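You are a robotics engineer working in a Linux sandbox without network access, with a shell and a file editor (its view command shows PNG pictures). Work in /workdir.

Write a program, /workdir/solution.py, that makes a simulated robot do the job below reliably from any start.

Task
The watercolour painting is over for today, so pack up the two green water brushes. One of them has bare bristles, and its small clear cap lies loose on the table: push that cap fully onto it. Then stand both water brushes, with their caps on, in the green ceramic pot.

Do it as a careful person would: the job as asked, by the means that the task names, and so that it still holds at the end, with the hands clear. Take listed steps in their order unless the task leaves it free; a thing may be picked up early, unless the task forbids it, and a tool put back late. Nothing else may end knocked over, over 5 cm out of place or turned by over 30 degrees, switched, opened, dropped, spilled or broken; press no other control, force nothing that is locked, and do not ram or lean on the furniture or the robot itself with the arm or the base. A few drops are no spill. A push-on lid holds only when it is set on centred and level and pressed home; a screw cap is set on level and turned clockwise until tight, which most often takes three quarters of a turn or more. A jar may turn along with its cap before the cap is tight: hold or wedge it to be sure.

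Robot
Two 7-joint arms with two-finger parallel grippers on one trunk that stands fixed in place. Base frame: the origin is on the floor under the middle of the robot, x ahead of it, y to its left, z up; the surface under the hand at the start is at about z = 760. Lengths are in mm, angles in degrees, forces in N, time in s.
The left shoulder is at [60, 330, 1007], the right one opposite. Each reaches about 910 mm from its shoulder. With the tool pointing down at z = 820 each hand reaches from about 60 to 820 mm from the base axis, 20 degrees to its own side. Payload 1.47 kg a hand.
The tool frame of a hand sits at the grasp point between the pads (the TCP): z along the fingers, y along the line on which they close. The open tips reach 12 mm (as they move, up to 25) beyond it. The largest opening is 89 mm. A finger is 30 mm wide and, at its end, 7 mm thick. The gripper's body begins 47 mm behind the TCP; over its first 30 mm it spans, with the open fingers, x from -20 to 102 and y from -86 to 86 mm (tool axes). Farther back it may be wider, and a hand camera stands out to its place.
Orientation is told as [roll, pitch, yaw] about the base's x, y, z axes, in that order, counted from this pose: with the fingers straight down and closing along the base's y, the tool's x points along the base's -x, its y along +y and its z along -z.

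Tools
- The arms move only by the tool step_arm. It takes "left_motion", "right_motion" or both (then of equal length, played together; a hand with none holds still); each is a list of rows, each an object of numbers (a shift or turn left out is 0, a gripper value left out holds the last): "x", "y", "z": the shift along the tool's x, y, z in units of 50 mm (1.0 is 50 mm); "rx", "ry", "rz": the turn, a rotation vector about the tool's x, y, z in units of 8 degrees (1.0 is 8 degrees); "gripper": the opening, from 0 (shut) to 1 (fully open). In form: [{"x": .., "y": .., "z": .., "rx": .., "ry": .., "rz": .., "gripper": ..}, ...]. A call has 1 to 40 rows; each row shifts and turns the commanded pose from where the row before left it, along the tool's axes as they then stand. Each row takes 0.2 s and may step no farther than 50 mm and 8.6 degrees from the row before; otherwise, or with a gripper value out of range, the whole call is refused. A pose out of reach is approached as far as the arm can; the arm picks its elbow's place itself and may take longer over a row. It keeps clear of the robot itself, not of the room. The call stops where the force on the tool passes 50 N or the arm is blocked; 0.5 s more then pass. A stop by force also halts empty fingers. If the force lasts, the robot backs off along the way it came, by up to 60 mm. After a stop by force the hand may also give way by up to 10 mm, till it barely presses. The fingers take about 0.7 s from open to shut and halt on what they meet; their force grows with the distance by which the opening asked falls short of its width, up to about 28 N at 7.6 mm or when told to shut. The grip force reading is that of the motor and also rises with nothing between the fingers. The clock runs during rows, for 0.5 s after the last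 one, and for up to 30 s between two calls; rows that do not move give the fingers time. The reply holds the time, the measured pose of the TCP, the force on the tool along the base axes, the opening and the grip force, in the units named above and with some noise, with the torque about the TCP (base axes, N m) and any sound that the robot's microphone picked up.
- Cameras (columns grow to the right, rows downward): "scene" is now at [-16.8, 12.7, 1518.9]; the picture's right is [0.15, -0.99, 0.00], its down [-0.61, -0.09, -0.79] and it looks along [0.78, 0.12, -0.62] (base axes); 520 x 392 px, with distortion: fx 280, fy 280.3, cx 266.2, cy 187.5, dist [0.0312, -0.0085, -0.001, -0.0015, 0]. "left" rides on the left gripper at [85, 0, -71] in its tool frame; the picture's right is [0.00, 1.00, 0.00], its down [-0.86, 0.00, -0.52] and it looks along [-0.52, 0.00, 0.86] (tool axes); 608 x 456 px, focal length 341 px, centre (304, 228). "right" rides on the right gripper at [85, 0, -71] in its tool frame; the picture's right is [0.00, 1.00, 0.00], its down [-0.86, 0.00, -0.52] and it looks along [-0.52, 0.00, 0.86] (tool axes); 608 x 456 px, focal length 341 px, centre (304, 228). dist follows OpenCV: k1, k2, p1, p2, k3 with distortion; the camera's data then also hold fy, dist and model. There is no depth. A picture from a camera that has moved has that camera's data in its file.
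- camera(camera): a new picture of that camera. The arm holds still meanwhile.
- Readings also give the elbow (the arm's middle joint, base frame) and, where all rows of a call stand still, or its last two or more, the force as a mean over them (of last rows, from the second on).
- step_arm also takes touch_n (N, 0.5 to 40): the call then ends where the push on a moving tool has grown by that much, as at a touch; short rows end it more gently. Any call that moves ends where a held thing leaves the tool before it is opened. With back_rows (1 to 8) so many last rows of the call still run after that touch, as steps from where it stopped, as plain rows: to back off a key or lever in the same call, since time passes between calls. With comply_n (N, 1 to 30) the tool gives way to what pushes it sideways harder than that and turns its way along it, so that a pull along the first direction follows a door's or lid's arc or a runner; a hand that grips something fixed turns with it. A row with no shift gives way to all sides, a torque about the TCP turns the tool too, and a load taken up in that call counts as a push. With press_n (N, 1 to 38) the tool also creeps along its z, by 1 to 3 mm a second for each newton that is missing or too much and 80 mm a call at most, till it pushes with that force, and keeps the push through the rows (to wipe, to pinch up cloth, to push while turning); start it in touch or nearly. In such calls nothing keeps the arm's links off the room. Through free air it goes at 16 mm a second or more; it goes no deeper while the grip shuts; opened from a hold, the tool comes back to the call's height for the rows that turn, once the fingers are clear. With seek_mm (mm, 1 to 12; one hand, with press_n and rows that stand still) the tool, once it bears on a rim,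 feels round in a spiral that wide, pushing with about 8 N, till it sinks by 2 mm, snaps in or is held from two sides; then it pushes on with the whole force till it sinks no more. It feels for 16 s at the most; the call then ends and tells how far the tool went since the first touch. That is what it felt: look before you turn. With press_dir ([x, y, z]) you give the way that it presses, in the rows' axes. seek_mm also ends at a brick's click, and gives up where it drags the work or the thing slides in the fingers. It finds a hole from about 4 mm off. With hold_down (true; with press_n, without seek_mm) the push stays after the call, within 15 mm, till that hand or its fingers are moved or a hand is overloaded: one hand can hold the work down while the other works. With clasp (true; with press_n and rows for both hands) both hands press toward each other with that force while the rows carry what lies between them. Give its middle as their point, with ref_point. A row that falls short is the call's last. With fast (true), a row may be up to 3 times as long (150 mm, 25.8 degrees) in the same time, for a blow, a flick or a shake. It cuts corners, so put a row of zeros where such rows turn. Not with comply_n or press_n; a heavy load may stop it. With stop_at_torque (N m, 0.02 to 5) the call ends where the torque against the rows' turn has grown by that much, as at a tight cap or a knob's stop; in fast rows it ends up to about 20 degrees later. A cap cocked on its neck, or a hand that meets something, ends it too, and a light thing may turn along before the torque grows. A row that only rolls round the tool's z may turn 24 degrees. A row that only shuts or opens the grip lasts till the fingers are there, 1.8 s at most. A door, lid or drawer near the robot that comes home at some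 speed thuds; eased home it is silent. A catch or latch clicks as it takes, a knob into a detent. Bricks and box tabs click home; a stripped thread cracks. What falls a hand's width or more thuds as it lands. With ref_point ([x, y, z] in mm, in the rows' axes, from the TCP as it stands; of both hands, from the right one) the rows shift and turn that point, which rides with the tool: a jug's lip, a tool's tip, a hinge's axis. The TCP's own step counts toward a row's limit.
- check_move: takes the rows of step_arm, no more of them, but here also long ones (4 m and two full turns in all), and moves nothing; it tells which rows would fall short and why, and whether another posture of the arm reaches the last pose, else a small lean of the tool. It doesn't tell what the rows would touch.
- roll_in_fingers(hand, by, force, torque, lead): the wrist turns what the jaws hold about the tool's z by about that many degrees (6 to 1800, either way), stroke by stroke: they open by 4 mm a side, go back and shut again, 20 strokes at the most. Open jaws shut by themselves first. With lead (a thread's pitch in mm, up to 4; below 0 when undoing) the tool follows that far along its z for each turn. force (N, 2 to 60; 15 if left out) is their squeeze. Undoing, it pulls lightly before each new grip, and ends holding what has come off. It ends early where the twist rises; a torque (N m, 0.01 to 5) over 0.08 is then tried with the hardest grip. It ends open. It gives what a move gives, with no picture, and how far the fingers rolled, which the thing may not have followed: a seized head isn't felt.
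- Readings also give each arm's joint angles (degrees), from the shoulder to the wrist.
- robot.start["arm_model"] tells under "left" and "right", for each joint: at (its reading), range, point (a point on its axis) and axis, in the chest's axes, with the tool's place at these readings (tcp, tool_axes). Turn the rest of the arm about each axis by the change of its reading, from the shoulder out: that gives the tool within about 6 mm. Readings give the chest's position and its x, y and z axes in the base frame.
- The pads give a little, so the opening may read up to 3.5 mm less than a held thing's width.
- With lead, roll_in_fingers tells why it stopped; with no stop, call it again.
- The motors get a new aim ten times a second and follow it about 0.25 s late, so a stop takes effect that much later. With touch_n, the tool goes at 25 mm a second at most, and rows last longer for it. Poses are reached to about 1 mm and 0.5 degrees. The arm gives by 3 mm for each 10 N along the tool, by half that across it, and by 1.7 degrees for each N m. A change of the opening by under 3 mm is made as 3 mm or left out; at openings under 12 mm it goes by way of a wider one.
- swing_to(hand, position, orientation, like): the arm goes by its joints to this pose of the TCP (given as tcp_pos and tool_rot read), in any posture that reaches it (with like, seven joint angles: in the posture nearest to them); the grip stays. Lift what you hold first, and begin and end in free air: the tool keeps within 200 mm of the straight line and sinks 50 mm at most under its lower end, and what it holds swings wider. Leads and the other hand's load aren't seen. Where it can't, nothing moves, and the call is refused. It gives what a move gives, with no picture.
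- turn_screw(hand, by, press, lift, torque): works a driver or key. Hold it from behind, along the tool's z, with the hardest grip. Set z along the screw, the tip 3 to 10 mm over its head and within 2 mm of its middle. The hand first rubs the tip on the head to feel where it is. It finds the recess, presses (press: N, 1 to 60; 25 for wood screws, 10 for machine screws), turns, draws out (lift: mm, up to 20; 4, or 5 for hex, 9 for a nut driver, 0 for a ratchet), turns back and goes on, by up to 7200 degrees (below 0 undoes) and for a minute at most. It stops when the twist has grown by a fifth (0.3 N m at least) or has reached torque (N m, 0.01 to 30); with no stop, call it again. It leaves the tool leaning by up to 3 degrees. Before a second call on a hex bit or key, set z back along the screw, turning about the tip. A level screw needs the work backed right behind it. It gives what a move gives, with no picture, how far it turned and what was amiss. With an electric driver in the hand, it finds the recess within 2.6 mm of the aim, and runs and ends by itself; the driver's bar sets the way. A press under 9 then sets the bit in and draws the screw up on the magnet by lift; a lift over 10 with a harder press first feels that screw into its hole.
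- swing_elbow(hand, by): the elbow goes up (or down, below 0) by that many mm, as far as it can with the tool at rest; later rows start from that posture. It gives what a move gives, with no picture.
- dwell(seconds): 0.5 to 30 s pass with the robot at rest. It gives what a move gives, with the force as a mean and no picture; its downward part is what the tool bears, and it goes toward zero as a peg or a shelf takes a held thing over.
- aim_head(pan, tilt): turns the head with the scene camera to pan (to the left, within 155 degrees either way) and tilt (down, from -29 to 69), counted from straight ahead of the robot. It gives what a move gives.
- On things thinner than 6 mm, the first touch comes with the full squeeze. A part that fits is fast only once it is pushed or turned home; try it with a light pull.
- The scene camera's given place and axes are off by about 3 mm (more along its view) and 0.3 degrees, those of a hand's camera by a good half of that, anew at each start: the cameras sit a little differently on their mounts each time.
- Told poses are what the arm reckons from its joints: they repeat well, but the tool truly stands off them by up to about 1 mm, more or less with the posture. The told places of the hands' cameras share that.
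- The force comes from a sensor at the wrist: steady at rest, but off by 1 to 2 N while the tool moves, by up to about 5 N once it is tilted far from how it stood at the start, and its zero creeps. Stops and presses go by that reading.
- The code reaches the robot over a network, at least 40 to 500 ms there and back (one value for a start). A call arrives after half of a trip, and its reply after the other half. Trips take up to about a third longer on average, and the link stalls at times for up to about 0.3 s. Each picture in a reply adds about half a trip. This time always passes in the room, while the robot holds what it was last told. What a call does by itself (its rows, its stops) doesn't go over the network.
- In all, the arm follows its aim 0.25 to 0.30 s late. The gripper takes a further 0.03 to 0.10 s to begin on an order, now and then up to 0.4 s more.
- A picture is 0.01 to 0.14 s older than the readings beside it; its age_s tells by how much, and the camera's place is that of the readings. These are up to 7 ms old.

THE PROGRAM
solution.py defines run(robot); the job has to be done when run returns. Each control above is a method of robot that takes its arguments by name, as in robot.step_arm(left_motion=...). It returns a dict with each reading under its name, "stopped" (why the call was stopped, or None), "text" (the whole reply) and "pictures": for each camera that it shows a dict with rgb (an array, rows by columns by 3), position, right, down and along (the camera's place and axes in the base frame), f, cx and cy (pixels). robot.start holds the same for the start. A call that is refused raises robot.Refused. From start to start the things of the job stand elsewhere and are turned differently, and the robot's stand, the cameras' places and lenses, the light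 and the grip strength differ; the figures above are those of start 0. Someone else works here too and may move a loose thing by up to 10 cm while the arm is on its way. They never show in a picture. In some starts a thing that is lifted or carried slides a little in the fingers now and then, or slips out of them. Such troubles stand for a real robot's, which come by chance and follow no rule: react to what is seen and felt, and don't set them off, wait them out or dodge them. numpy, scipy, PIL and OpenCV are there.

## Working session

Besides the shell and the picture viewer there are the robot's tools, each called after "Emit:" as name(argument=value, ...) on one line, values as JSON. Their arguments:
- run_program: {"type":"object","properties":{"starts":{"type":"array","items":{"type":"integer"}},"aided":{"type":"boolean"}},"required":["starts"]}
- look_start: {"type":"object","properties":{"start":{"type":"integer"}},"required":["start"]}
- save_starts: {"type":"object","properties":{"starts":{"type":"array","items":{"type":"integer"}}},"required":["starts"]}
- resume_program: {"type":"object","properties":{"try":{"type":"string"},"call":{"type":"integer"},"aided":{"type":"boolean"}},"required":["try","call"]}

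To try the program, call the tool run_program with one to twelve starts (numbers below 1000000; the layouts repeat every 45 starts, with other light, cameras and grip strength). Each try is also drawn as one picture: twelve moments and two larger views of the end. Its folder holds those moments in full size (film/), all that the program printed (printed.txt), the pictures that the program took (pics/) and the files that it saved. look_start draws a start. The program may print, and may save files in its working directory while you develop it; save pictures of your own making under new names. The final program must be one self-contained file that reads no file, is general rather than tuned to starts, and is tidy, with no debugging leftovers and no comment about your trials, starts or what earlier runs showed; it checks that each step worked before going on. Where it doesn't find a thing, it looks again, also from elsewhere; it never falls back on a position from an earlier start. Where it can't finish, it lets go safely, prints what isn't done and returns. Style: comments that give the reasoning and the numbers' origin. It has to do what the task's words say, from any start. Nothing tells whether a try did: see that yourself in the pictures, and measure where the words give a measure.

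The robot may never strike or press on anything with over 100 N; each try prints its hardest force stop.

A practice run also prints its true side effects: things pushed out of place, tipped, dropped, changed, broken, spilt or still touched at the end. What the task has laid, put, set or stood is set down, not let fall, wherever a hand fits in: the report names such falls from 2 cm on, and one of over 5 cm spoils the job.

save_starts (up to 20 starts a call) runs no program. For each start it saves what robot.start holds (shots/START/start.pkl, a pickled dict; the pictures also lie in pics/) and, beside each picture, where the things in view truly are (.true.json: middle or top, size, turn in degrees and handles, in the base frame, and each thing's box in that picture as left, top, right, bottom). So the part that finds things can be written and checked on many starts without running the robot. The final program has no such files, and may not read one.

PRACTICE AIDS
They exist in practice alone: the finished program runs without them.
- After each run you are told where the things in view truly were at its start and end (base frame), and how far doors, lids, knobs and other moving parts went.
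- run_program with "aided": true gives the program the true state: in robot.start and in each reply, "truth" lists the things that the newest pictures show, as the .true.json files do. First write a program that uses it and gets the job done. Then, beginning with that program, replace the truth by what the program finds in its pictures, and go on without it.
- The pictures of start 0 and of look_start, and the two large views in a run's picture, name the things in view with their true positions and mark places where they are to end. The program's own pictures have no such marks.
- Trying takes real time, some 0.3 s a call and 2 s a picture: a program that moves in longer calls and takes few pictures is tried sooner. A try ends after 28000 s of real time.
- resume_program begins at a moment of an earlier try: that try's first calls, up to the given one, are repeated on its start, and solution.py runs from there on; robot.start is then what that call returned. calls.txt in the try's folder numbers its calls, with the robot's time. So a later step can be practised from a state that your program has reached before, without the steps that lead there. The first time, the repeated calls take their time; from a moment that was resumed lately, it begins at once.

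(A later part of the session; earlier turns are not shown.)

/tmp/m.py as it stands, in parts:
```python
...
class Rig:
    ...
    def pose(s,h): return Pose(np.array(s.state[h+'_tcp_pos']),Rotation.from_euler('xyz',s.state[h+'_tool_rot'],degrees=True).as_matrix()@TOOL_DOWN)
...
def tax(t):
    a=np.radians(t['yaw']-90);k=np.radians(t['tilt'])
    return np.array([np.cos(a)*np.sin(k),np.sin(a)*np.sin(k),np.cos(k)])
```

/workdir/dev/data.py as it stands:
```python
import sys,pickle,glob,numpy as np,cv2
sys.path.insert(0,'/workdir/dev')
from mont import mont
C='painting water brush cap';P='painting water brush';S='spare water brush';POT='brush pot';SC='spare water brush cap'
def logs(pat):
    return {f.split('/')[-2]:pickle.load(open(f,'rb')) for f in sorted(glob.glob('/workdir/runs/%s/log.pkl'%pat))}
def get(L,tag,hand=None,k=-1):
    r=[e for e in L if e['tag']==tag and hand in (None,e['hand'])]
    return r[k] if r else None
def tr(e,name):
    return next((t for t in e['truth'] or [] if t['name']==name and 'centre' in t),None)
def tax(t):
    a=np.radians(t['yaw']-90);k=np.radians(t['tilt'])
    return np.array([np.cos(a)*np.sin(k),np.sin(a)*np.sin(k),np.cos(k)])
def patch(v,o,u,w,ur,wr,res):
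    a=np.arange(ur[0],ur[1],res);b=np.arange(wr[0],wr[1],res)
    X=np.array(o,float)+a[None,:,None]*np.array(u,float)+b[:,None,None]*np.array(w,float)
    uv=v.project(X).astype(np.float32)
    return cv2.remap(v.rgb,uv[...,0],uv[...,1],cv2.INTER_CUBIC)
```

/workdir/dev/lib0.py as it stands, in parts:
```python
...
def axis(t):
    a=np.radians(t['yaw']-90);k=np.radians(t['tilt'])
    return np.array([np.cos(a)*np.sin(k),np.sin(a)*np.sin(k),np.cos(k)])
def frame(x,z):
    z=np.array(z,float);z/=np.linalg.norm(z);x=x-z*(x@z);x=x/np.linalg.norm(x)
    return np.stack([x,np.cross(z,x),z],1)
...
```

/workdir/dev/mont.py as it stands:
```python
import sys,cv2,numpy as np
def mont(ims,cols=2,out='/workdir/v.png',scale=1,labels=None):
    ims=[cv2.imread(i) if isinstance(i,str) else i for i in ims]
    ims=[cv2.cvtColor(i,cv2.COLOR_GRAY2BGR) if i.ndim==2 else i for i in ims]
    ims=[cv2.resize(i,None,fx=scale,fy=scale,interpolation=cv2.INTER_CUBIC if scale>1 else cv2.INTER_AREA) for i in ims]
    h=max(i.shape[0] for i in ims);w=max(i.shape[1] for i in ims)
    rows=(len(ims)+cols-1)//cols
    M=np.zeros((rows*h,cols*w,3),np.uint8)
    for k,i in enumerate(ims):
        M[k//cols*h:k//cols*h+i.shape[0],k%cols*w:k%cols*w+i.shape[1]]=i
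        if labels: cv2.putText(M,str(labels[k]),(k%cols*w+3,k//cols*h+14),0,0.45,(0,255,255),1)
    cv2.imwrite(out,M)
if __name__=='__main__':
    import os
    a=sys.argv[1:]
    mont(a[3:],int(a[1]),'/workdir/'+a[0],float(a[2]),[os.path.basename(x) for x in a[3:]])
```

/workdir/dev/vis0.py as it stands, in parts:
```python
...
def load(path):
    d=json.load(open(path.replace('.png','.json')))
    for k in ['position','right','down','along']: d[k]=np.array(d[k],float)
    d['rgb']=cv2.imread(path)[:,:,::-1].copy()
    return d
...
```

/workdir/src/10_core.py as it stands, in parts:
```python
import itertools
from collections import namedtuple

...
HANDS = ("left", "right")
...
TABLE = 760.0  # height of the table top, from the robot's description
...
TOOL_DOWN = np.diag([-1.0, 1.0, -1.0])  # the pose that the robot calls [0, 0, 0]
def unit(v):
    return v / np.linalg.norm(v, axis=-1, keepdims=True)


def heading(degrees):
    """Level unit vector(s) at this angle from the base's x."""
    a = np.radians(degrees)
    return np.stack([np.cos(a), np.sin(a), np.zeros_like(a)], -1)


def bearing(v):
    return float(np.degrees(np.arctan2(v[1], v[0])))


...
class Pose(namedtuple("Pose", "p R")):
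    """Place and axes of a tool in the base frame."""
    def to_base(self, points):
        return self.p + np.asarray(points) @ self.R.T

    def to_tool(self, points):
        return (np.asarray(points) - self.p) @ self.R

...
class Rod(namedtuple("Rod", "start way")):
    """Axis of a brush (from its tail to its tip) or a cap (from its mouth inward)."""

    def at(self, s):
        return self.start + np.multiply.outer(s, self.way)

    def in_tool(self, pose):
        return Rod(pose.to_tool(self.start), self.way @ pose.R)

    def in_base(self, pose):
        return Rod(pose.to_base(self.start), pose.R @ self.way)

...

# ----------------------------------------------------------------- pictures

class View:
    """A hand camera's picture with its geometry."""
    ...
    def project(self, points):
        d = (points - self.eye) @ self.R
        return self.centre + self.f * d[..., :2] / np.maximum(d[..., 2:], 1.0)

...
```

View /workdir/v.png

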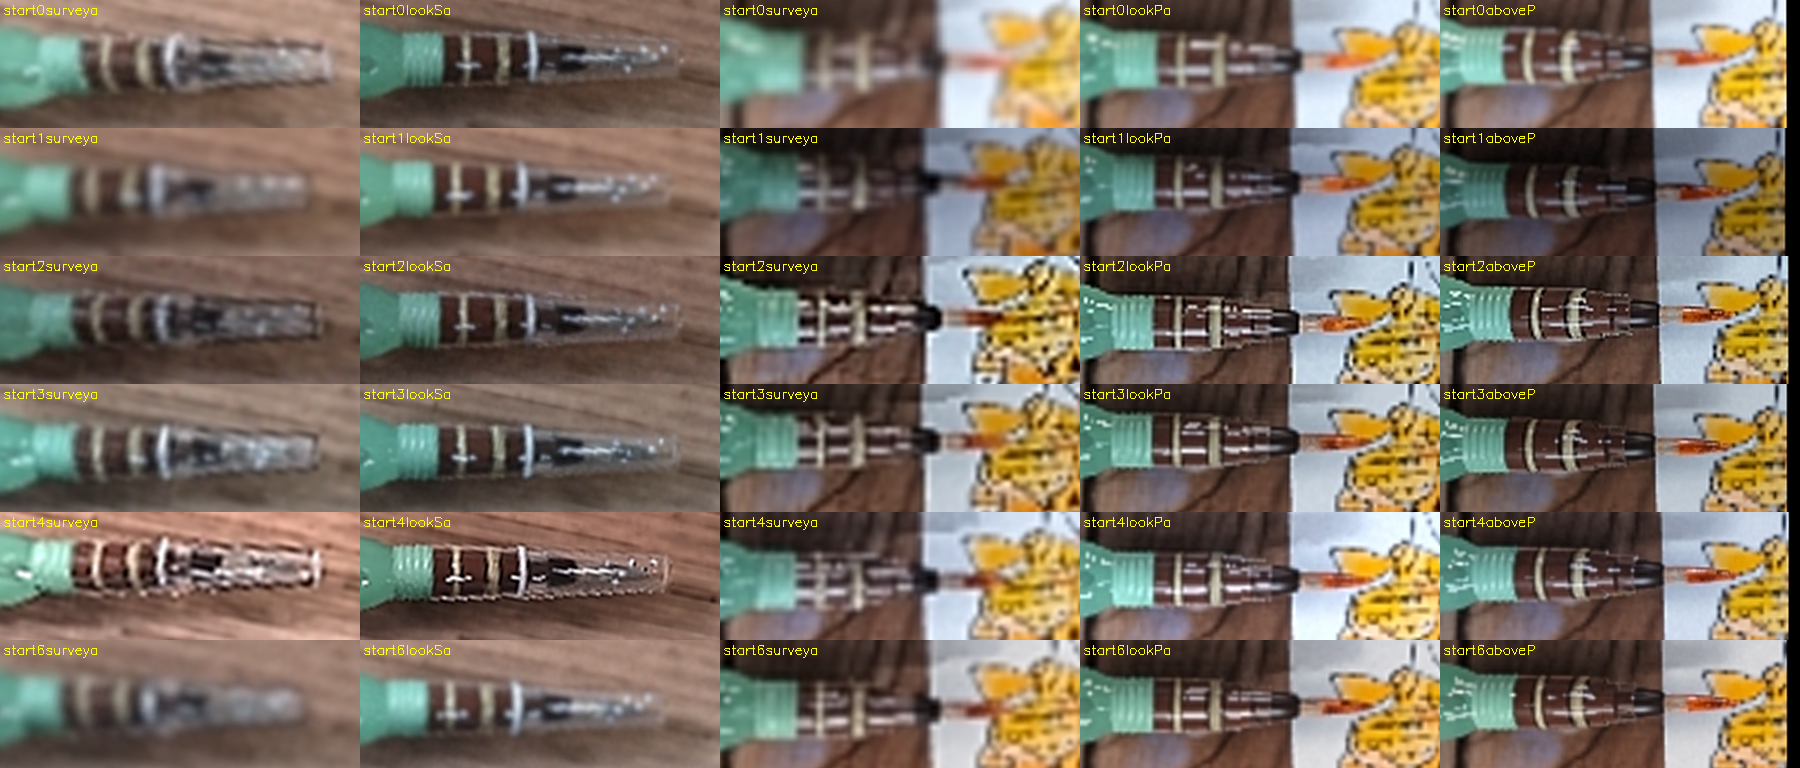

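```bash
cd /workdir/dev && cat > t4.py <<'E'
exec(open('/workdir/src/10_core.py').read()); from data import *
import json
def ch(p):
    p=np.median(p.reshape(-1,3),0)+0.; return [p[1],100*np.log((p[1]+8)/(p[0]+8)),100*np.log((p[1]+8)/(p[2]+8))]
R={k:[] for k in ['barrel','rim','inside','paper','wood']}
for s in range(45):
    d=pickle.load(open(f'/workdir/shots/{s}/start.pkl','rb'))
    for h in HANDS:
        v=View(d['pictures'][h]); T=json.load(open(glob.glob(f'/workdir/shots/{s}/**/*{h}.true.json',recursive=True)[0]))['things']
        def at(X):
            uv=v.project(X)
            if (uv<2).any() or (uv[:,0]>605).any() or (uv[:,1]>280).any(): return None
            return v.rgb[uv[:,1].round().astype(int),uv[:,0].round().astype(int)]
        for t in T:
            if 'centre' not in t: continue
            c=np.array(t['centre'])
            if t['name'] in (P,S):
                p=at(c+np.arange(-40,10,2)[:,None]*tax(t)); p is None or R['barrel'].append(ch(p))
            if t['name']==POT:
                p=at(c+50*Z+39.5*heading(np.arange(0,360,10.))); p is None or R['rim'].append(ch(p))
                p=at(c+50*Z+20*heading(np.arange(0,360,10.))); p is None or R['inside'].append(ch(p))
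            if t['name']=='white art board':
                p=at(c+30*heading(np.arange(0,360,10.))); p is None or R['paper'].append(ch(p))
for n,L in logs('01[12]*').items():
    for e in L:
        if not e['tag'].startswith(('survey','look')): continue
        v=View(e['pic'])
        for t in e['truth']:
            if 'centre' not in t: continue
            c=np.array(t['centre'])
            if t['name'] in (P,S):
                p=at(c+np.arange(-40,10,2)[:,None]*tax(t)); p is None or R['barrel'].append(ch(p))
            if t['name']=='white art board':
                p=at(c+30*heading(np.arange(0,360,10.))); p is None or R['paper'].append(ch(p))
for k,r in R.items():
    if r: print(k,len(r)); print(np.percentile(r,[0,10,50,90,100],axis=0).T.round(0))
E
python3 t4.py
```

```text
barrel 91
[[ 94. 119. 148. 169. 182.]
 [ 25.  35.  42.  49.  61.]
 [  4.   6.  10.  13.  20.]]
rim 20
[[ 61.  89. 118. 159. 186.]
 [  0.  17.  23.  28.  31.]
 [ -3.  -2.   1.   4.   7.]]
inside 26
[[ 6. 15. 21. 30. 42.]
 [12. 18. 32. 37. 50.]
 [-4. -2.  3.  8. 10.]]
paper 6
[[183. 188. 207. 229. 237.]
 [ -3.  -0.   3.   7.   8.]
 [ -5.  -4.  -3.   2.   3.]]
```

```bash
cd /workdir/dev && cat > t5.py <<'E'
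exec(open('/workdir/src/10_core.py').read()); from data import *
ims=[];lab=[]
for s in [0,1,2,3,4,5]:
    d=pickle.load(open(f'/workdir/shots/{s}/start.pkl','rb'))
    for h in HANDS:
        v=View(d['pictures'][h])
        ims.append(np.hstack([v.rgb[270:370,110:200],v.rgb[270:370,408:498]])[:,:,::-1]); lab.append(f"{s}{h} {d[h+'_gripper_width']} {v.f:.1f}")
ims=[np.uint8(255*(i/255)**0.6) for i in ims]
mont(ims,4,scale=2.5,labels=lab)
E
python3 t5.py
```

```text
(no output)
```

View /workdir/v.png

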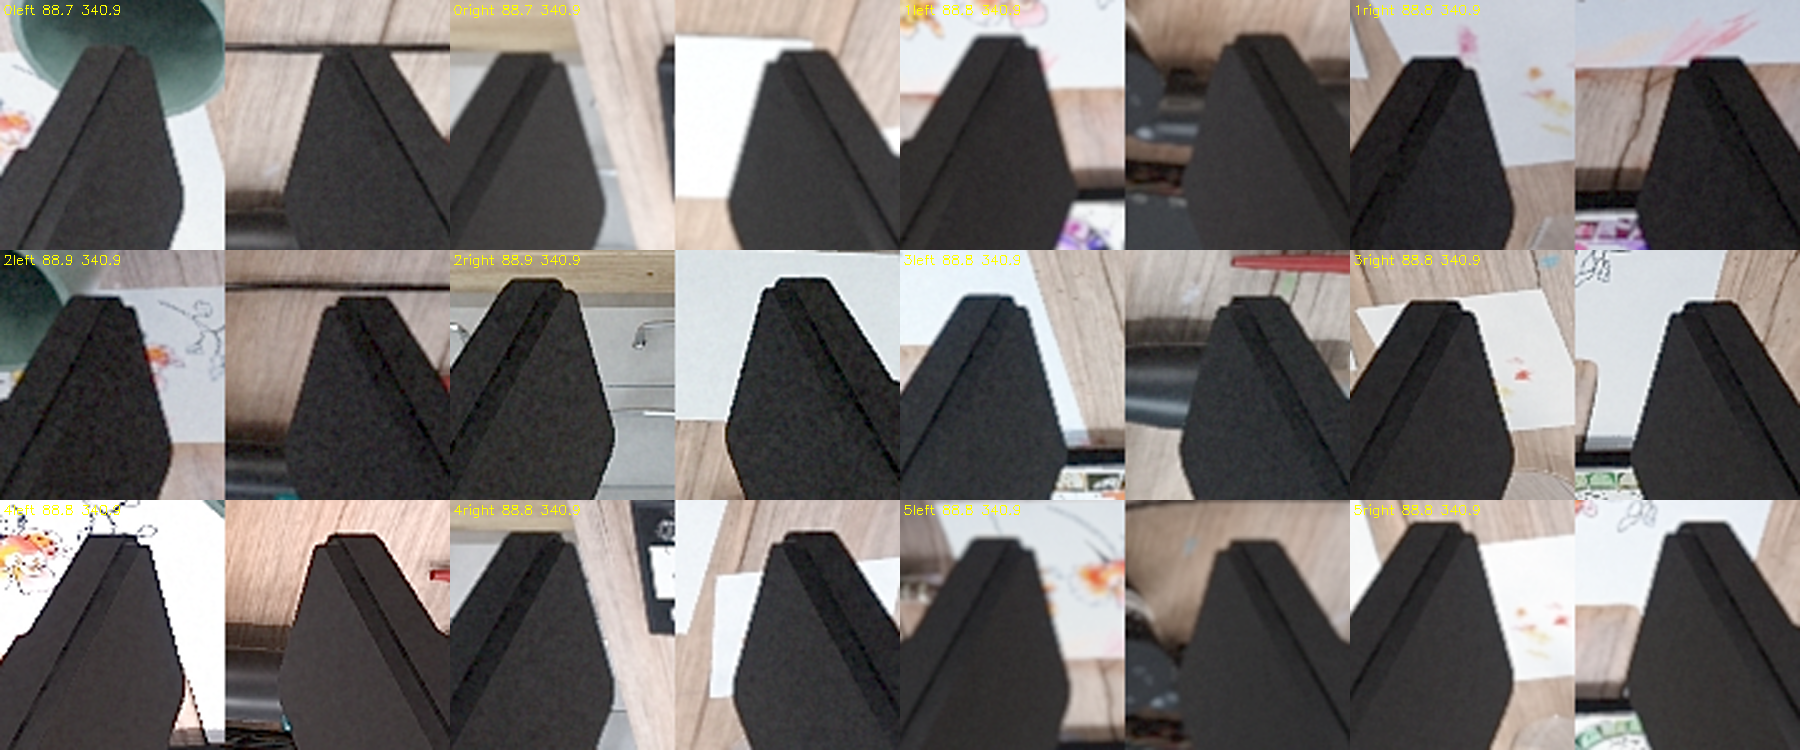

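```bash
cd /workdir/dev && cat > t6.py <<'E'
exec(open('/workdir/src/10_core.py').read()); from data import *
def sample(image,px):
    out=cv2.remap(image,px.reshape(-1,px.shape[-2],2).astype(np.float32),None,cv2.INTER_LINEAR,borderMode=cv2.BORDER_REPLICATE)
    return out.reshape(px.shape[:-1]+image.shape[2:])
def best_fit(score,spread,rounds=7,count=400):
    rng=np.random.default_rng(0); spread=np.array(spread,float)
    best=mean=np.zeros(len(spread)); cov=np.diag(spread**2)
    for _ in range(rounds):
        tr=np.vstack([best,rng.multivariate_normal(mean,cov,count)])
        val=score(tr); el=tr[np.argsort(-val)[:count//12]]
        best,mean,cov=el[0],el.mean(0),1.5*np.cov(el.T)+np.diag((spread/200)**2)
    return best,val.max()
res=[];told=[]
t=np.linspace(0,1,6)[:,None]
E=[((15,47,12),(15,50.5,12),(0,0,1)),((15,51.4,11),(15,51.4,5),(0,1,0)),((12,44.4,11.5),(-12,44.4,11.5),(0,-.7,.7)),((-14,44.4,9),(-14,44.4,-8),(0,-1,0))]
Pn=np.vstack([np.array(a)*(1-t)+np.array(b)*t for a,b,n in E]); N=np.vstack([np.tile(n,(6,1)) for a,b,n in E])
Pn=np.vstack([Pn,Pn*[1,-1,1]]); N=np.vstack([N,N*[1,-1,1]])
for s in range(45):
    d=pickle.load(open(f'/workdir/shots/{s}/start.pkl','rb'))
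    for h in HANDS:
        v=View(d['pictures'][h]); p=Pose(np.array(d[h+'_tcp_pos']),Rotation.from_euler('xyz',d[h+'_tool_rot'],degrees=True).as_matrix()@TOOL_DOWN)
        v.eye=p.to_tool(v.eye); v.R=p.R.T@v.R; told.append([*v.eye,*v.R[:,2]])
        g=cv2.GaussianBlur(v.rgb.max(2).astype(np.float32),(0,0),1.0)
        def sc(T):
            a=sample(g,v.project(Pn+0.6*N-T[:,None])); b=sample(g,v.project(Pn-0.6*N-T[:,None]))
            return np.tanh((a-b)/80).mean(1)
        b,val=best_fit(sc,[2,2,2]); res.append([*b,val])
np.set_printoptions(suppress=True,precision=3)
print(np.mean(told,0),np.std(told,0)); res=np.array(res); print(np.median(res,0),res.std(0),res.min(0),res.max(0))
E
python3 t6.py
```

```text
[ 85.153   0.06  -69.717  -0.517  -0.      0.856] [0.436 0.434 0.216 0.001 0.001 0.   ]
[-0.304  0.08   0.864  0.838] [1.479 1.28  1.782 0.068] [-4.16  -3.23  -4.672  0.615] [2.643 2.653 4.319 0.941]
```

```bash
cd /workdir/dev && cat > t7.py <<'E'
exec(open('/workdir/src/10_core.py').read()); from data import *
np.set_printoptions(suppress=True,precision=2,linewidth=150)
for n,L in list(logs('012*').items())[:3]:
    for h in HANDS:
        o=np.array([[*Pose(*e['poses'][h]).to_tool(e['pic']['position']),e['width'][h]] for e in L if e['hand']==h])
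        print(n,h,o[:,:3].mean(0),o[:,:3].std(0))
print(o.T)
print({k:v for k,v in L[0]['pic'].items() if k!='rgb'})
E
python3 t7.py
```

```text
012_start0 left [ 84.4    0.44 -70.29] [0.26 0.35 0.65]
012_start0 right [ 84.96   0.32 -69.79] [0.25 0.23 0.2 ]
012_start1 left [ 85.17   0.36 -69.87] [0.37 0.3  0.28]
012_start1 right [ 85.1    0.   -69.79] [0.23 0.3  0.15]
012_start2 left [ 85.2   -0.46 -69.95] [0.12 0.16 0.22]
012_start2 right [ 85.07   0.06 -70.11] [0.55 0.28 0.36]
[[ 84.97  84.42  84.64  84.59  85.14  85.24  85.26  86.29]
 [  0.18  -0.52   0.     0.5    0.03   0.03  -0.05   0.33]
 [-70.2  -70.06 -69.92 -69.84 -70.15 -70.15 -69.6  -70.93]
 [ 88.9   88.9   88.9   88.9   36.    36.    19.1   19.1 ]]
{'position': array([ 540.2,  259.4, 1209.3]), 'right': array([-0., -1., -0.]), 'down': array([-1.,  0.,  0.]), 'along': array([-0.,  0., -1.]), 'f': 340.9, 'cx': 304.0, 'cy': 228.0, 'age_s': 0.131}
```

```bash
cd /workdir && python3 - <<'E'
s=open('src/10_core.py').read()
i=s.index('# ----------------------------------------------------------------- pictures')
open('dev/core_old.py','w').write(s)
s=s[:i].rstrip()+'\n'
s=s.replace('''import itertools
from collections''','''import copy
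import itertools
from collections''')
s=s.replace('''    def at(self, s):
        return self.start + np.multiply.outer(s, self.way)
''','''    def at(self, s):
        return self.start + np.multiply.outer(s, self.way)

    def distance(self, points, length):
        """How far the points are from the first so many millimetres of the axis."""
        s = np.clip((points - self.start) @ self.way, 0, length)
        return np.linalg.norm(points - self.at(s), axis=-1)
''')
open('src/10_core.py','w').write(s)
E
cat > src/20_vision.py <<'E'


# ----------------------------------------------------------------- pictures

# The hand camera in its tool frame, from the robot's description.
EYE = np.array([85.0, 0.0, -70.0])
LENS = np.array([[0, 1, 0], [-0.856, 0, -0.517], [-0.517, 0, 0.856]]).T  # right, down, along
FINGER_ROW = 272  # open fingers reach up to about this row of the picture


def sample(image, pixels):
    flat = pixels.reshape(-1, pixels.shape[-2], 2).astype(np.float32)
    values = cv2.remap(image, flat, None, cv2.INTER_LINEAR)
    return values.reshape(pixels.shape[:-1] + image.shape[2:])


def best_fit(score, spread, first=1500):
    """Numbers near zero with the highest score, and that score.

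    Each round draws its trials round the best of the round before
    (the cross-entropy method); the first round covers the whole spread.
    """
    random = np.random.default_rng(0)
    spread = np.array(spread, float)
    trials = random.uniform(-spread, spread, (first, len(spread)))
    trials[0] = 0
    for _ in range(9):
        values = score(trials)
        elite = trials[np.argsort(-values)[:16]]
        covariance = np.cov(elite.T) + np.diag((spread / 300) ** 2)
        drawn = random.multivariate_normal(np.zeros(len(spread)), covariance, 288)
        trials = np.vstack([elite, np.tile(elite, (18, 1)) + 0.6 * drawn])
    return elite[0], float(values.max())


class View:
    """A hand camera's picture with its geometry; mount is the camera's error in the tool frame."""

    def __init__(self, picture, mount):
        self.rgb = np.asarray(picture["rgb"])
        # The blur evens out grain and the differing sharpness of the cameras.
        self.soft = cv2.GaussianBlur(self.rgb.astype(np.float32), (0, 0), 0.8)
        self.R = np.stack([picture[k] for k in ("right", "down", "along")], 1).astype(float)
        R = self.R @ LENS.T
        self.tool = Pose(np.array(picture["position"]) - R @ EYE, R)
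        self.eye = self.tool.to_base(EYE + mount)
        self.f = float(picture["f"])
        # OpenCV counts from the middle of the first pixel, the robot from its corner.
        self.centre = np.array([picture["cx"], picture["cy"]]) - 0.5

    def within(self, pose):
        """The same picture, told in the frame of a tool."""
        view = copy.copy(self)
        view.eye, view.R = pose.to_tool(self.eye), pose.R.T @ self.R
        return view

    def project(self, points):
        d = (points - self.eye) @ self.R
        return self.centre + self.f * d[..., :2] / np.maximum(d[..., 2:], 1.0)

    def colours(self, points):
        return sample(self.soft, self.project(points))

    def pixel(self, point):
        """Millimetres that a pixel covers at this point."""
        return float((point - self.eye) @ self.R[:, 2]) / self.f

    def shows(self, points, last_row=FINGER_ROW):
        column, row = np.moveaxis(self.project(points), -1, 0)
        return (column > 2) & (column < self.rgb.shape[1] - 3) & (row > 2) & (row < last_row)

    def onto_level(self, pixels, z):
        d = (np.asarray(pixels, float) - self.centre) / self.f
        rays = np.concatenate([d, np.ones_like(d[..., :1])], -1) @ self.R.T
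        return self.eye + rays * (z - self.eye[2]) / rays[..., 2:]


def mount_error(views):
    """How far a camera sits off its told place, from the outline of its open fingertips.

    The fingers stay black while the table passes behind them, so the brightest
    value of each pixel over several pictures gives a clean outline.
    """
    view = views[0].within(views[0].tool)
    brightest = np.max([v.soft.max(2) for v in views], 0)
    # Four edges of a fully open pad: two ends of each, and the way out of the pad.
    edges = np.array([[(15.2, 47, 11.2), (15.2, 50.5, 11.2), (0, 0, 1)],
                      [(15.2, 51.4, 10), (15.2, 51.4, 4), (0, 1, 0)],
                      [(12, 44.4, 10.7), (-12, 44.4, 10.7), (0, -0.7, 0.7)],
                      [(-13.8, 44.4, 8), (-13.8, 44.4, -9), (0, -1, 0)]])
    edges = np.vstack([edges, edges * [1, -1, 1]])
    points = np.linspace(edges[:, 0], edges[:, 1], 6).reshape(-1, 3)
    out = 0.6 * np.tile(edges[:, 2], (6, 1))

    def score(errors):
        outer, inner = (sample(brightest, view.project(points + k * out - errors[:, None])) for k in (1, -1))
        return np.tanh((outer - inner) / 100).mean(1)

    return best_fit(score, [5, 5, 5])[0]


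def relief(a, b):
    """Points of the table and of what stands on it, from two pictures taken side by side.

    Both are redrawn on the table's plane, a pixel to the millimetre; there a thing
    of height h is offset between them by base * h / (height of the cameras - h).
    """
    base = np.linalg.norm((b.eye - a.eye)[:2])
    along = unit((b.eye - a.eye) * [1, 1, 0])
    across = np.cross(along, Z)
    width = a.rgb.shape[1]
    corners = a.onto_level([(0, 0), (width, 0), (0, FINGER_ROW), (width, FINGER_ROW)], TABLE)
    u, w = corners @ along, corners @ across
    grid = (np.arange(u.min() - 64, u.max())[None, :, None] * along
            + np.arange(w.min(), w.max())[:, None, None] * across + TABLE * Z)
    matcher = cv2.StereoSGBM_create(-16, 80, 5, P1=600, P2=3000, disp12MaxDiff=1, uniquenessRatio=12,
                                    speckleWindowSize=80, speckleRange=1, mode=cv2.STEREO_SGBM_MODE_HH4)
    offset = matcher.compute(*(sample(v.rgb, v.project(grid)) for v in (a, b))).astype(np.float32) / 16
    # Matching fattens near things by half its window; erosion takes that back, and specks too.
    offset = np.where(offset < -16, np.nan, cv2.erode(np.where(offset < -16, 99, offset), np.ones((3, 3))))
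    grid, offset = grid[::2, ::2], offset[::2, ::2]
    points = grid + (a.eye - grid) * (offset / (base + offset))[..., None]
    # Near the edge of either picture the true match may lie outside it.
    inside = a.shows(grid - 4 * along) & b.shows(grid + 4 * along) & b.shows(grid - 24 * along)
    points = points[inside & np.isfinite(offset)]
    return points[b.shows(points)]
E
cat > src/30_things.py <<'E'


# ------------------------------------------------------------------- things

# Sizes measured in close pictures. Along a brush, s counts from its tail:
# mint barrel, brown collar with two beige bands, spigot, black nib, bristles.
BRUSH_OUTLINE = np.array([(0, 4.3), (55, 8.2), (72, 9.2), (80, 8.2), (84, 6.5), (115, 6.5), (117, 4.8),
                          (123, 4.8), (124, 3.5), (130, 2.7), (131, 2.0), (141, 2.0), (148, 0.4)]).T
BARREL_END, BANDS, SEAT, BRUSH_LENGTH = 93.0, (99.0, 109.0), 116.0, 148.0
CAP_OUTLINE = np.array([(0, 6.5), (38, 4.5)]).T
CAP_LENGTH, RING_RADIUS = 38.0, 5.8  # a frosted ring lines its mouth
POT_INNER, POT_OUTER, POT_FLOOR, POT_RIM = 37.0, 41.5, TABLE + 7, TABLE + 100


def lying_brush(tail, direction):
    """It rests on its tail and its belly, so the tip points 3 degrees up."""
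    return Rod(np.r_[tail[:2], TABLE + 4.4], unit(heading(direction) + 0.052 * Z))


def lying_cap(mouth, direction):
    return Rod(np.r_[mouth[:2], TABLE + 6.5], unit(heading(direction) - 0.052 * Z))


def mint(colours):
    """Green over red: about 50 on a barrel, 25 on the pot, below 0 on wood."""
    red, green, blue = np.moveaxis(colours, -1, 0)
    return green - red - np.maximum(blue - green, 0)


def probe(view, rods, s, aside, toward=0.0):
    """Colours at s along each of many rods, aside of its axis and toward the camera."""
    s, aside, toward = (k.reshape(1, -1, 1) for k in np.broadcast_arrays(s, aside, toward))
    start, way = (np.reshape(k, (-1, 1, 3)) for k in rods)
    across = unit(np.cross(way, view.eye - start))
    return view.colours(start + s * way + aside * across + toward * np.cross(across, way))


def across_outline(view, rods, outline, s, gap):
    """Colour just inside the outline less colour just outside it, on both sides."""
    sides, radius = np.array([[-1], [1]]), np.interp(s, *outline)
    return probe(view, rods, s, sides * (radius - gap)) - probe(view, rods, s, sides * (radius + gap))


def half_round(view, rods, s, radius):
    """Colours on the near side of the rods, once across at each s."""
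    angles = np.radians([[-35], [-12], [12], [35]])
    colours = probe(view, rods, s, radius * np.sin(angles), radius * np.cos(angles))
    return colours.reshape(len(colours), len(angles), -1, 3)


def brush_likeness(view, rods, gap):
    """About 0.7 where the rods lie on a brush in full view, 0.2 or less elsewhere."""
    barrel = mint(across_outline(view, rods, BRUSH_OUTLINE, np.arange(4, 92, 5), gap + 0.6))
    head = across_outline(view, rods, BRUSH_OUTLINE, np.r_[95:115:3, 119, 121, 126, 128, 135, 139], gap)
    ends = mint(half_round(view, rods, [BARREL_END - gap, BARREL_END + gap], 6.5)).mean(1)
    tail = mint(probe(view, rods, [1 + gap, -1 - gap], 0))
    band = half_round(view, rods, np.add.outer([0, -3.2, 3.2], BANDS).ravel(), 6.5).mean((1, 3))
    return (0.35 * np.tanh(barrel / 40).mean(1)
            + 0.25 * np.tanh(np.linalg.norm(head, axis=-1) / 90).mean(1)
            + 0.12 * np.tanh((ends[:, 0] - ends[:, 1]) / 50)
            + 0.08 * np.tanh((tail[:, 0] - tail[:, 1]) / 50)
            + 0.20 * np.tanh((band[:, :2] - np.maximum(band[:, 2:4], band[:, 4:])) / 50).mean(1))


def fit_rod(likeness, view, guess, pivot, shifts=(), swings=(), first=1500):
    """The rod near the guess that looks most like the thing, and its score.

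    The rod's point at s = pivot may move by up to each of the shifts,
    and its direction may change by up to each of the swings.
    """
    basis = np.array([np.r_[k, 0, 0, 0] for k in shifts] + [np.r_[0, 0, 0, k] for k in swings])
    gap = max(0.7, 1.3 * view.pixel(guess.at(pivot)))

    def rods(trials):
        change = trials @ basis
        way = unit(guess.way + change[..., 3:])
        return Rod(guess.at(pivot) + change[..., :3] - pivot * way, way)

    best, score = best_fit(lambda trials: likeness(view, rods(trials), gap), np.ones(len(basis)), first)
    return rods(best), score


def fit_lying(likeness, view, guess, pivot, shift, swing):
    side = np.cross(Z, guess.way)
    return fit_rod(likeness, view, guess, pivot, (shift * X, shift * Y), (swing * side,))


def find_brushes(view):
    """Brushes that lie on the table, each with its score: long mint blobs that fit the model."""
    red, green, blue = np.moveaxis(view.soft + 8, -1, 0)
    mask = (green > 1.2 * red) & (green > 0.97 * blue) & (green < 1.4 * blue) & (green > 45)
    mask = cv2.morphologyEx(mask.astype(np.uint8), cv2.MORPH_CLOSE, np.ones((3, 3)))
    count, labels, stats, _ = cv2.connectedComponentsWithStats(mask)
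    found = []
    for label in np.flatnonzero(stats[1:, cv2.CC_STAT_AREA] > 200) + 1:
        points = view.onto_level(np.argwhere(labels == label)[:, ::-1], TABLE + 8)
        middle = points.mean(0)
        _, spread, directions = np.linalg.svd(points - middle, full_matrices=False)
        length, width = spread[:2] * np.sqrt(12 / len(points))  # of a bar with this spread
        if 55 < length < 115 and 9 < width < 30:
            # The barrel's centroid lies 51 mm from the tail; either end may be the tail.
            guesses = [lying_brush(middle - 51 * way, bearing(way)) for way in (directions[0], -directions[0])]
            rod, score = max((fit_lying(brush_likeness, view, g, 51, 12, 0.1) for g in guesses), key=lambda f: f[1])
            if score > 0.35:
                found.append((rod, score))
    return found


def ring_on_brush(view, rod):
    """How pale a brush is at its seat: 1 or more under a cap's ring, about 0 when bare.

    Counted in the blue channel, from the brown of the collar (0) to the beige of its bands (1).
    """
    s = np.arange(95, 121, 0.5)
    blue = np.median(half_round(view, rod, s, 6.3)[0, ..., 2], 0)
    brown, beige = blue[s < 113].min(), blue[s < 112].max()
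    return float((blue[s > 114].max() - brown) / max(beige - brown, 10))


def pot_likeness(view, centres, gap):
    """Mean over the rim: a green ring, paler than the inside and unlike what lies beyond."""
    round_ = heading(np.arange(0, 360, 10.0))
    middle = (POT_INNER + POT_OUTER) / 2
    inner, rim, outer = (view.colours(centres[:, None] + r * round_)
                         for r in (POT_INNER - gap - 1, middle, POT_OUTER + gap + 1))
    greenish = np.clip(mint(rim) / (rim[..., 1] + 10) / 0.12, -1, 1)
    paler = np.tanh((rim - inner).mean(-1) / 25)
    unlike = np.tanh(np.linalg.norm(rim - outer, axis=-1) / 50)
    return (np.minimum(greenish, paler) * 0.7 + np.minimum(greenish, unlike) * 0.3).mean(1)


def find_pot(view, near=None):
    """Middle of the pot's rim and its score, from the whole picture or within 130 mm of a point."""
    if near is None:
        pixels = np.mgrid[10:view.rgb.shape[1]:3, 10:view.rgb.shape[0]:3].reshape(2, -1).T
        centres = view.onto_level(pixels, POT_RIM)
    else:
        centres = near + np.mgrid[-130:131:3, -130:131:3, 0:1].reshape(3, -1).T
    # Only places with green on most of the rim need the full test.
    rim = view.colours(centres[:, None] + 39 * heading(np.arange(0, 360, 45.0)))
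    centres = centres[np.argsort(-np.clip(mint(rim), 0, 10).sum(1))[:2500]]
    gap = view.pixel(centres[0])
    rough = centres[np.argmax(pot_likeness(view, centres, gap))]
    shift, score = best_fit(lambda t: pot_likeness(view, rough + t @ [X, Y], gap), [4, 4], 200)
    return rough + shift @ [X, Y], score
E
cat > dev/lib.py <<'E'
import glob as _g
for _f in sorted(_g.glob('/workdir/src/[0-4]*.py')): exec(compile(open(_f).read(),_f,'exec'))
from data import *
import time
np.set_printoptions(suppress=True,precision=2,linewidth=170)
def mounts(L):
    return {h:mount_error([View(e['pic'],np.zeros(3)) for e in L if e['hand']==h and e['tag'].startswith(('survey','look'))]) for h in HANDS}
E
cat > dev/t8.py <<'E'
from lib import *
for n,L in logs('012*').items():
    m=mounts(L); print(n,m)
    for e in L:
        if not e['tag'].endswith(('ya','Sa','Pa','aboveP')): continue
        v=View(e['pic'],m[e['hand']]); t0=time.time(); o=''
        for rod,sc in find_brushes(v):
            t=min((x for x in (tr(e,P),tr(e,S)) if x),key=lambda t:np.linalg.norm(t['centre']-rod.at(74))); a=tax(t); d=rod.at(74)-t['centre']
            o+=f" {t['name'][:5]} {sc:.2f} ({d@a:.1f},{d@np.cross(Z,a):.1f},{(bearing(rod.way)-bearing(a)+180)%360-180:.1f}) ring {ring_on_brush(v,rod):.2f}"
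        c,sc=find_pot(v); t=tr(e,POT)
        print(' ',e['tag'],e['hand'],o,'| pot',round(sc,2),t and (c-t['centre'])[:2].round(1),round(time.time()-t0,1))
E
cd dev && python3 t8.py
```

```text
012_start0 {'left': array([ 2.31, -1.4 , -1.54]), 'right': array([0.06, 1.12, 1.99])}
  surveya left  spare 0.70 (2.1,-0.9,0.2) ring 1.47 | pot 0.89 [ 0.8 -0.5] 0.2
  surveya right  spare 0.66 (0.7,-0.5,-0.3) ring 1.06 paint 0.66 (1.4,0.7,-0.5) ring 0.60 | pot 0.89 [0.2 1.6] 0.3
  lookSa left  spare 0.70 (0.7,0.0,0.2) ring 1.47 | pot 0.09 [253.2 -26.3] 0.3
  lookPa right  paint 0.71 (0.4,-0.3,-0.6) ring 0.61 | pot 0.02 [ 167.4 -117.7] 0.2
  aboveP right  paint 0.79 (0.1,1.2,-0.3) ring 0.21 | pot -0.12 [ 192.9 -480.4] 0.2
012_start1 {'left': array([-0.18, -0.81, -0.8 ]), 'right': array([ 0.64, -0.12,  2.4 ])}
  surveya left  spare 0.65 (0.3,-1.4,-0.3) ring 1.57 | pot 0.48 [1.5 1. ] 0.2
  surveya right  paint 0.57 (0.3,0.9,-0.6) ring 0.03 | pot 0.31 [-1.2  1.5] 0.2
  lookSa left  spare 0.72 (-0.3,-0.1,0.3) ring 1.38 | pot 0.11 None 0.2
  lookPa right  paint 0.66 (1.1,0.7,-0.2) ring 0.63 | pot -0.05 [263.6  99.2] 0.2
  aboveP right  paint 0.64 (1.4,0.6,-0.2) ring 0.32 | pot -0.2 [250.9  -4. ] 0.2
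012_start2 {'left': array([ 0.55, -0.58,  0.49]), 'right': array([-1.19,  0.7 , -0.78])}
  surveya left  spare 0.59 (1.8,-0.7,-0.3) ring 1.78 | pot 0.83 [-1.8  1. ] 0.3
  surveya right  paint 0.69 (-0.1,2.3,-0.7) ring 0.47 | pot 0.9 [-0.8  0.6] 0.2
  lookSa left  spare 0.70 (0.1,-1.0,-0.6) ring 1.39 | pot 0.07 [298.7 130.2] 0.2
  lookPa right  paint 0.76 (0.1,1.2,-0.1) ring 0.46 | pot 0.02 [149.5  29.3] 0.2
  aboveP right  paint 0.78 (-0.1,1.3,0.1) ring 0.17 | pot -0.1 [ 167.8 -293.6] 0.2
012_start3 {'left': array([0.33, 0.28, 0.7 ]), 'right': array([0.43, 0.33, 1.57])}
  surveya left  spare 0.72 (0.9,-1.0,-0.7) ring 1.36 | pot 0.9 [-0.1  0.6] 0.2
  surveya right  paint 0.68 (-0.2,0.9,-0.7) ring 0.23 | pot 0.03 [ 196.3 -618. ] 0.3
  lookSa left  spare 0.72 (0.0,-0.8,0.1) ring 1.25 | pot 0.13 [306.2 -63.4] 0.2
  lookPa right  paint 0.73 (0.1,0.9,-0.4) ring 0.32 | pot 0.01 [ 317.6 -156.9] 0.2
  aboveP right  paint 0.75 (0.8,0.7,0.0) ring 0.17 | pot -0.13 None 0.2
012_start4 {'left': array([ 1.72, -0.98, -3.13]), 'right': array([-1.58,  0.2 ,  0.37])}
  surveya left  spare 0.78 (0.7,1.6,-0.4) ring 1.18 | pot 0.83 [ 0.6 -1.4] 0.2
  surveya right  paint 0.70 (-0.5,1.1,-0.3) ring 0.43 | pot 0.0 [ 116.2 -571.1] 0.2
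  lookSa left  spare 0.79 (-0.4,-0.1,-0.5) ring 1.45 | pot 0.05 [295.9 -55. ] 0.2
  lookPa right  paint 0.78 (0.7,0.7,-0.2) ring 0.44 | pot 0.04 [ 135.9 -154.6] 0.2
  aboveP right  paint 0.78 (0.8,0.8,-0.1) ring 0.23 | pot -0.16 [ 238.7 -248.8] 0.2
012_start6 {'left': array([ 0.18,  0.81, -1.53]), 'right': array([-1.6 ,  0.21,  2.07])}
  surveya left  spare 0.61 (-1.0,0.3,-0.5) ring 1.89 | pot 0.42 [-0.3 -0.1] 0.3
  surveya right  spare 0.69 (0.3,1.1,-1.2) ring 1.33 paint 0.69 (0.6,0.2,-0.3) ring 0.60 | pot 0.51 [0.7 0.2] 0.3
  lookSa left  spare 0.72 (-1.3,0.0,0.0) ring 1.43 | pot 0.1 [295.8 -27.9] 0.2
  lookPa right  paint 0.71 (0.5,0.2,-0.1) ring 0.64 | pot -0.15 [ 284.3 -118.7] 0.2
  aboveP right  paint 0.76 (1.1,0.6,-0.1) ring 0.15 | pot -0.23 None 0.2
```

```bash
cd /workdir && python3 - <<'E'
s=open('src/30_things.py').read()
s=s.replace('''    s = np.arange(95, 121, 0.5)
    blue = np.median(half_round(view, rod, s, 6.3)[0, ..., 2], 0)
''','''    s = np.arange(95, 118.6, 0.5)
    # The second darkest of four probes across: glints and the background don't count.
    blue = np.sort(half_round(view, rod, s, 6.3)[0, ..., 2], 0)[1]
''')
s=s.replace('''def fit_rod(''','''def ring_likeness(view, rods, gap):
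    """Near 1 where a thin pale line runs all round the mouths of the rods."""
    angles = np.radians(np.arange(7.5, 360, 15))
    points = around(view, rods, 0.7, RING_RADIUS * np.sin(angles), RING_RADIUS * np.cos(angles))
    lines = view.lines(max(0.8, 0.6 / view.pixel(points[0, 0])))
    return np.tanh(sample(lines, view.project(points)) / 8).mean(1)


def cap_likeness(view, rods, gap):
    """The ring, and a body that is greyer and more glinting than the table beside it."""
    s = np.arange(5, 36, 3)
    radius = np.interp(s, *CAP_OUTLINE)
    step = across_outline(view, rods, CAP_OUTLINE, s, gap + 0.6)
    tint = np.tanh((step[..., 2] - step[..., 0]) / 10).mean(1)
    lines = view.lines(0.8)
    inside, beside = (np.tanh(np.abs(sample(lines, view.project(around(view, rods, s, aside)))) / 6).mean(1)
                      for aside in (radius * np.linspace(-1, 1, 7)[:, None],
                                    (radius + 2 * gap + 1) * np.array([[-1], [1]])))
    return 0.5 * ring_likeness(view, rods, gap) + 0.25 * tint + 0.4 * (inside - beside)


def fit_rod(''')
s=s.replace('''def probe(view, rods, s, aside, toward=0.0):
    """Colours at s along each of many rods, aside of its axis and toward the camera."""''','''def around(view, rods, s, aside, toward=0.0):
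    """Points at s along each of many rods, aside of its axis and toward the camera."""''')
s=s.replace('''    return view.colours(start + s * way + aside * across + toward * np.cross(across, way))
''','''    return start + s * way + aside * across + toward * np.cross(across, way)


def probe(view, rods, *where):
    return view.colours(around(view, rods, *where))
''')
open('src/30_things.py','w').write(s)
s=open('src/20_vision.py').read()
s=s.replace('''    def pixel(self, point):''','''    def lines(self, width):
        """Above 0 on thin pale lines of about this half width in pixels, below 0 on dark ones."""
        width = round(width * 4) / 4
        if width not in self.line_maps:
            blue = self.rgb[..., 2].astype(np.float32)
            fine, coarse = (cv2.GaussianBlur(blue, (0, 0), k * width) for k in (1, 2.5))
            self.line_maps[width] = fine - coarse
        return self.line_maps[width]

    def pixel(self, point):''')
s=s.replace('''        self.R = np.stack([picture[k]''','''        self.line_maps = {}
        self.R = np.stack([picture[k]''')
open('src/20_vision.py','w').write(s)
E
cat > dev/t9.py <<'E'
from lib import *
def dense(view,centres):
    ways=heading(np.arange(0,360,12.))
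    w=np.tile(unit(ways-0.052*Z),(len(centres),1)); st=np.repeat(centres,len(ways),0)
    gap=max(.7,1.3*view.pixel(centres[0]))
    sc=np.concatenate([cap_likeness(view,Rod(st[i:i+20000],w[i:i+20000]),gap) for i in range(0,len(w),20000)])
    return st,w,sc
for n,L in logs('012*').items():
    m=mounts(L); t=tr(get(L,'lookSa'),C); a=tax(t); true=lying_cap(t['centre']-19*a,bearing(a)); o=n[4:]
    for tag in ['surveya','lookSa','aboveC','midC','nearC']:
        e=get(L,tag,'left'); v=View(e['pic'],m['left'])
        rod,sc=fit_lying(cap_likeness,v,lying_cap(true.start+[3,3,0],bearing(a)+8),10,7,0.3)
        d=rod.start-true.start; gap=max(.7,1.3*v.pixel(rod.start))
        o+=f" | {sc:.2f} r{ring_likeness(v,rod,gap)[0]:.2f} ({d@a:.1f},{d@np.cross(Z,a):.1f},{(bearing(rod.way)-bearing(a)+180)%360-180:.1f})"
    print(o)
    for tag,h in [('surveya','left'),('surveya','right'),('lookSa','left'),('lookPa','right')]:
        v=View(get(L,tag,h)['pic'],m[h]); t0=time.time()
        ln=v.lines(0.8); pk=(cv2.GaussianBlur(ln,(0,0),1)>3); pk[FINGER_ROW:]=0; pk[::2]=0; pk[:,::2]=0
        c=v.onto_level(np.argwhere(pk)[:,::-1],TABLE+6.5)
        st,w,sc=dense(v,c); out=[]
        for k in range(4):
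            i=np.argmax(sc); rod,s2=fit_lying(cap_likeness,v,Rod(st[i],w[i]),10,2,0.1)
            out.append(f"{s2:.2f}{'*' if np.linalg.norm(rod.at(19)-t['centre'])<6 else ''}({rod.start[0]:.0f},{rod.start[1]:.0f})"); sc[np.linalg.norm(st+19*w-st[i]-19*w[i],axis=1)<22]=-1
        print('    ',tag,h,len(c),out,round(time.time()-t0,1))
E
cd dev && python3 t9.py
```

```text
start0 | 0.73 r0.67 (2.0,1.1,-1.8) | 0.67 r0.62 (-0.4,0.1,2.7) | 0.65 r0.66 (0.1,0.0,-0.2) | 0.85 r0.94 (-0.4,0.4,-0.9) | 0.83 r0.94 (-0.6,0.9,-0.3)
     surveya left 6790 ['0.77(829,-3)', '0.74(741,143)', '0.74(792,408)', '0.70(788,404)'] 3.1
     surveya right 5330 ['0.79(823,-11)', '0.74*(819,124)', '0.75(708,-171)', '0.71(697,-171)'] 2.4
     lookSa left 5554 ['0.81(853,106)', '0.77(924,108)', '0.74(897,92)', '0.81(848,101)'] 2.4
     lookPa right 6139 ['0.79(867,-224)', '0.69(871,-223)', '0.70(703,-165)', '0.68(858,18)'] 2.7
start1 | 0.69 r0.64 (0.7,-2.3,4.2) | 0.68 r0.60 (-0.7,-0.1,-1.5) | 0.76 r0.78 (-1.7,0.1,-0.6) | 0.90 r0.98 (-1.8,0.1,0.7) | 0.93 r0.99 (-1.7,1.1,-1.4)
     surveya left 7085 ['0.88(754,208)', '0.88(760,-120)', '0.80(826,210)', '0.79(758,64)'] 3.0
     surveya right 6405 ['0.88(764,-121)', '0.79(750,205)', '0.80(555,-366)', '0.83(596,-73)'] 2.8
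     lookSa left 5519 ['0.81(753,206)', '0.85(638,242)', '0.73(819,208)', '0.77(661,296)'] 2.7
     lookPa right 5863 ['0.70(614,-250)', '0.73(766,-124)', '0.64(602,-107)', '0.66(602,-64)'] 3.0
start2 | 0.61 r0.45 (2.1,-0.4,2.7) | 0.66 r0.59 (-0.5,0.2,-0.4) | 0.64 r0.70 (-0.8,-0.6,0.5) | 0.83 r0.92 (-1.1,-0.1,-0.4) | 0.82 r0.96 (-1.2,-0.6,1.2)
     surveya left 5598 ['0.73(829,94)', '0.76(706,-64)', '0.73(794,518)', '0.71(760,296)'] 2.8
     surveya right 6067 ['0.76(675,8)', '0.76(709,-73)', '0.69(640,-49)', '0.76(693,-74)'] 3.0
     lookSa left 5397 ['0.81(849,201)', '0.79(853,206)', '0.70(919,208)', '0.74(760,296)'] 2.6
     lookPa right 6764 ['0.69(709,-76)', '0.69(713,-251)', '0.71(862,-15)', '0.66(858,-125)'] 3.3
start3 | 0.65 r0.51 (0.2,-2.9,9.2) | 0.60 r0.45 (-0.7,0.6,-1.2) | 0.78 r0.83 (-0.7,-0.5,-0.8) | 0.87 r0.96 (-1.0,-0.7,0.2) | 0.89 r0.98 (-0.6,-0.8,1.3)
     surveya left 8663 ['0.87(827,210)', '0.86(616,240)', '0.94(754,206)', '0.89(760,-123)'] 4.5
     surveya right 7820 ['0.83(801,-183)', '0.86(764,-122)', '0.82(596,-74)', '0.80(826,72)'] 4.2
     lookSa left 5924 ['0.82(753,206)', '0.79(637,243)', '0.76(656,301)', '0.69(628,328)'] 3.3
     lookPa right 6564 ['0.70(603,-66)', '0.69(613,-251)', '0.71(601,-97)', '0.69(765,-125)'] 3.7
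start4 | 0.70 r0.59 (-0.7,-0.3,4.0) | 0.79 r0.78 (-1.3,1.1,-0.6) | 0.81 r0.83 (-1.7,0.0,1.9) | 0.91 r0.97 (-1.8,0.5,-0.0) | 0.90 r0.98 (-2.2,-0.4,0.6)
     surveya left 9511 ['0.80(591,604)', '0.82(799,217)', '0.80(813,-125)', '0.80(588,86)'] 5.0
     surveya right 7093 ['0.97(824,-122)', '0.82(816,-121)', '0.83(822,39)', '0.79(822,-55)'] 4.9
     lookSa left 6743 ['0.78(710,295)', '0.79*(768,221)', '0.72(725,510)', '0.72(688,242)'] 4.9
     lookPa right 7140 ['0.74(653,-65)', '0.71(652,-98)', '0.69(810,-125)', '0.71(652,-96)'] 5.2
start6 | 0.61 r0.51 (-1.9,-1.3,1.9) | 0.67 r0.64 (-2.1,-0.5,-1.6) | 0.65 r0.59 (-1.6,-0.6,0.1) | 0.82 r0.91 (-1.8,-1.1,0.4) | 0.86 r0.96 (-1.8,-1.0,0.6)
     surveya left 5870 ['0.90(808,156)', '0.82(826,-3)', '0.81(744,461)', '0.80(811,9)'] 4.2
     surveya right 6400 ['0.79(825,-171)', '0.84(818,-172)', '0.75(592,-98)', '0.79(605,-416)'] 4.8
     lookSa left 5585 ['0.80(804,156)', '0.81(689,193)', '0.72(708,251)', '0.77(868,158)'] 4.2
     lookPa right 6159 ['0.69(664,-301)', '0.70(653,-115)', '0.71(652,-146)', '0.70(655,-121)'] 4.3
```

```bash
cd /workdir/dev && cat > t10.py <<'E'
from lib import *
def unflat(a,b,c):
    grid=c+np.mgrid[130:-130:-0.8,200:-200:-0.8,0:1].reshape(3,325,500).transpose(1,2,0)
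    hp=[]
    for v in (a,b):
        g=np.log(sample(v.rgb.astype(np.float32),v.project(grid))+20)
        hp.append(cv2.GaussianBlur(g,(0,0),0.9)-cv2.GaussianBlur(g,(0,0),3))
    B=lambda x:cv2.GaussianBlur(x.sum(-1),(0,0),2.5)
    return sample(a.rgb,a.project(grid)),B((hp[0]-hp[1])**2)/(B(hp[0]**2+hp[1]**2)+3*0.02**2)
ims=[]
for n,L in list(logs('012*').items())[1:6:2]:
    m=mounts(L)
    for tag,h in [('lookS','left'),('lookP','right')]:
        a,b=[View(get(L,tag+k,h)['pic'],m[h]) for k in 'ab']; c=(a.eye+b.eye)/2+50*X; c[2]=TABLE
        I,d=unflat(a,b,c); ims+=[I[:,:,::-1],np.uint8(np.clip(d,0,1)*255)]
mont(ims,4,scale=0.9)
E
python3 t10.py
```

```text
(no output)
```

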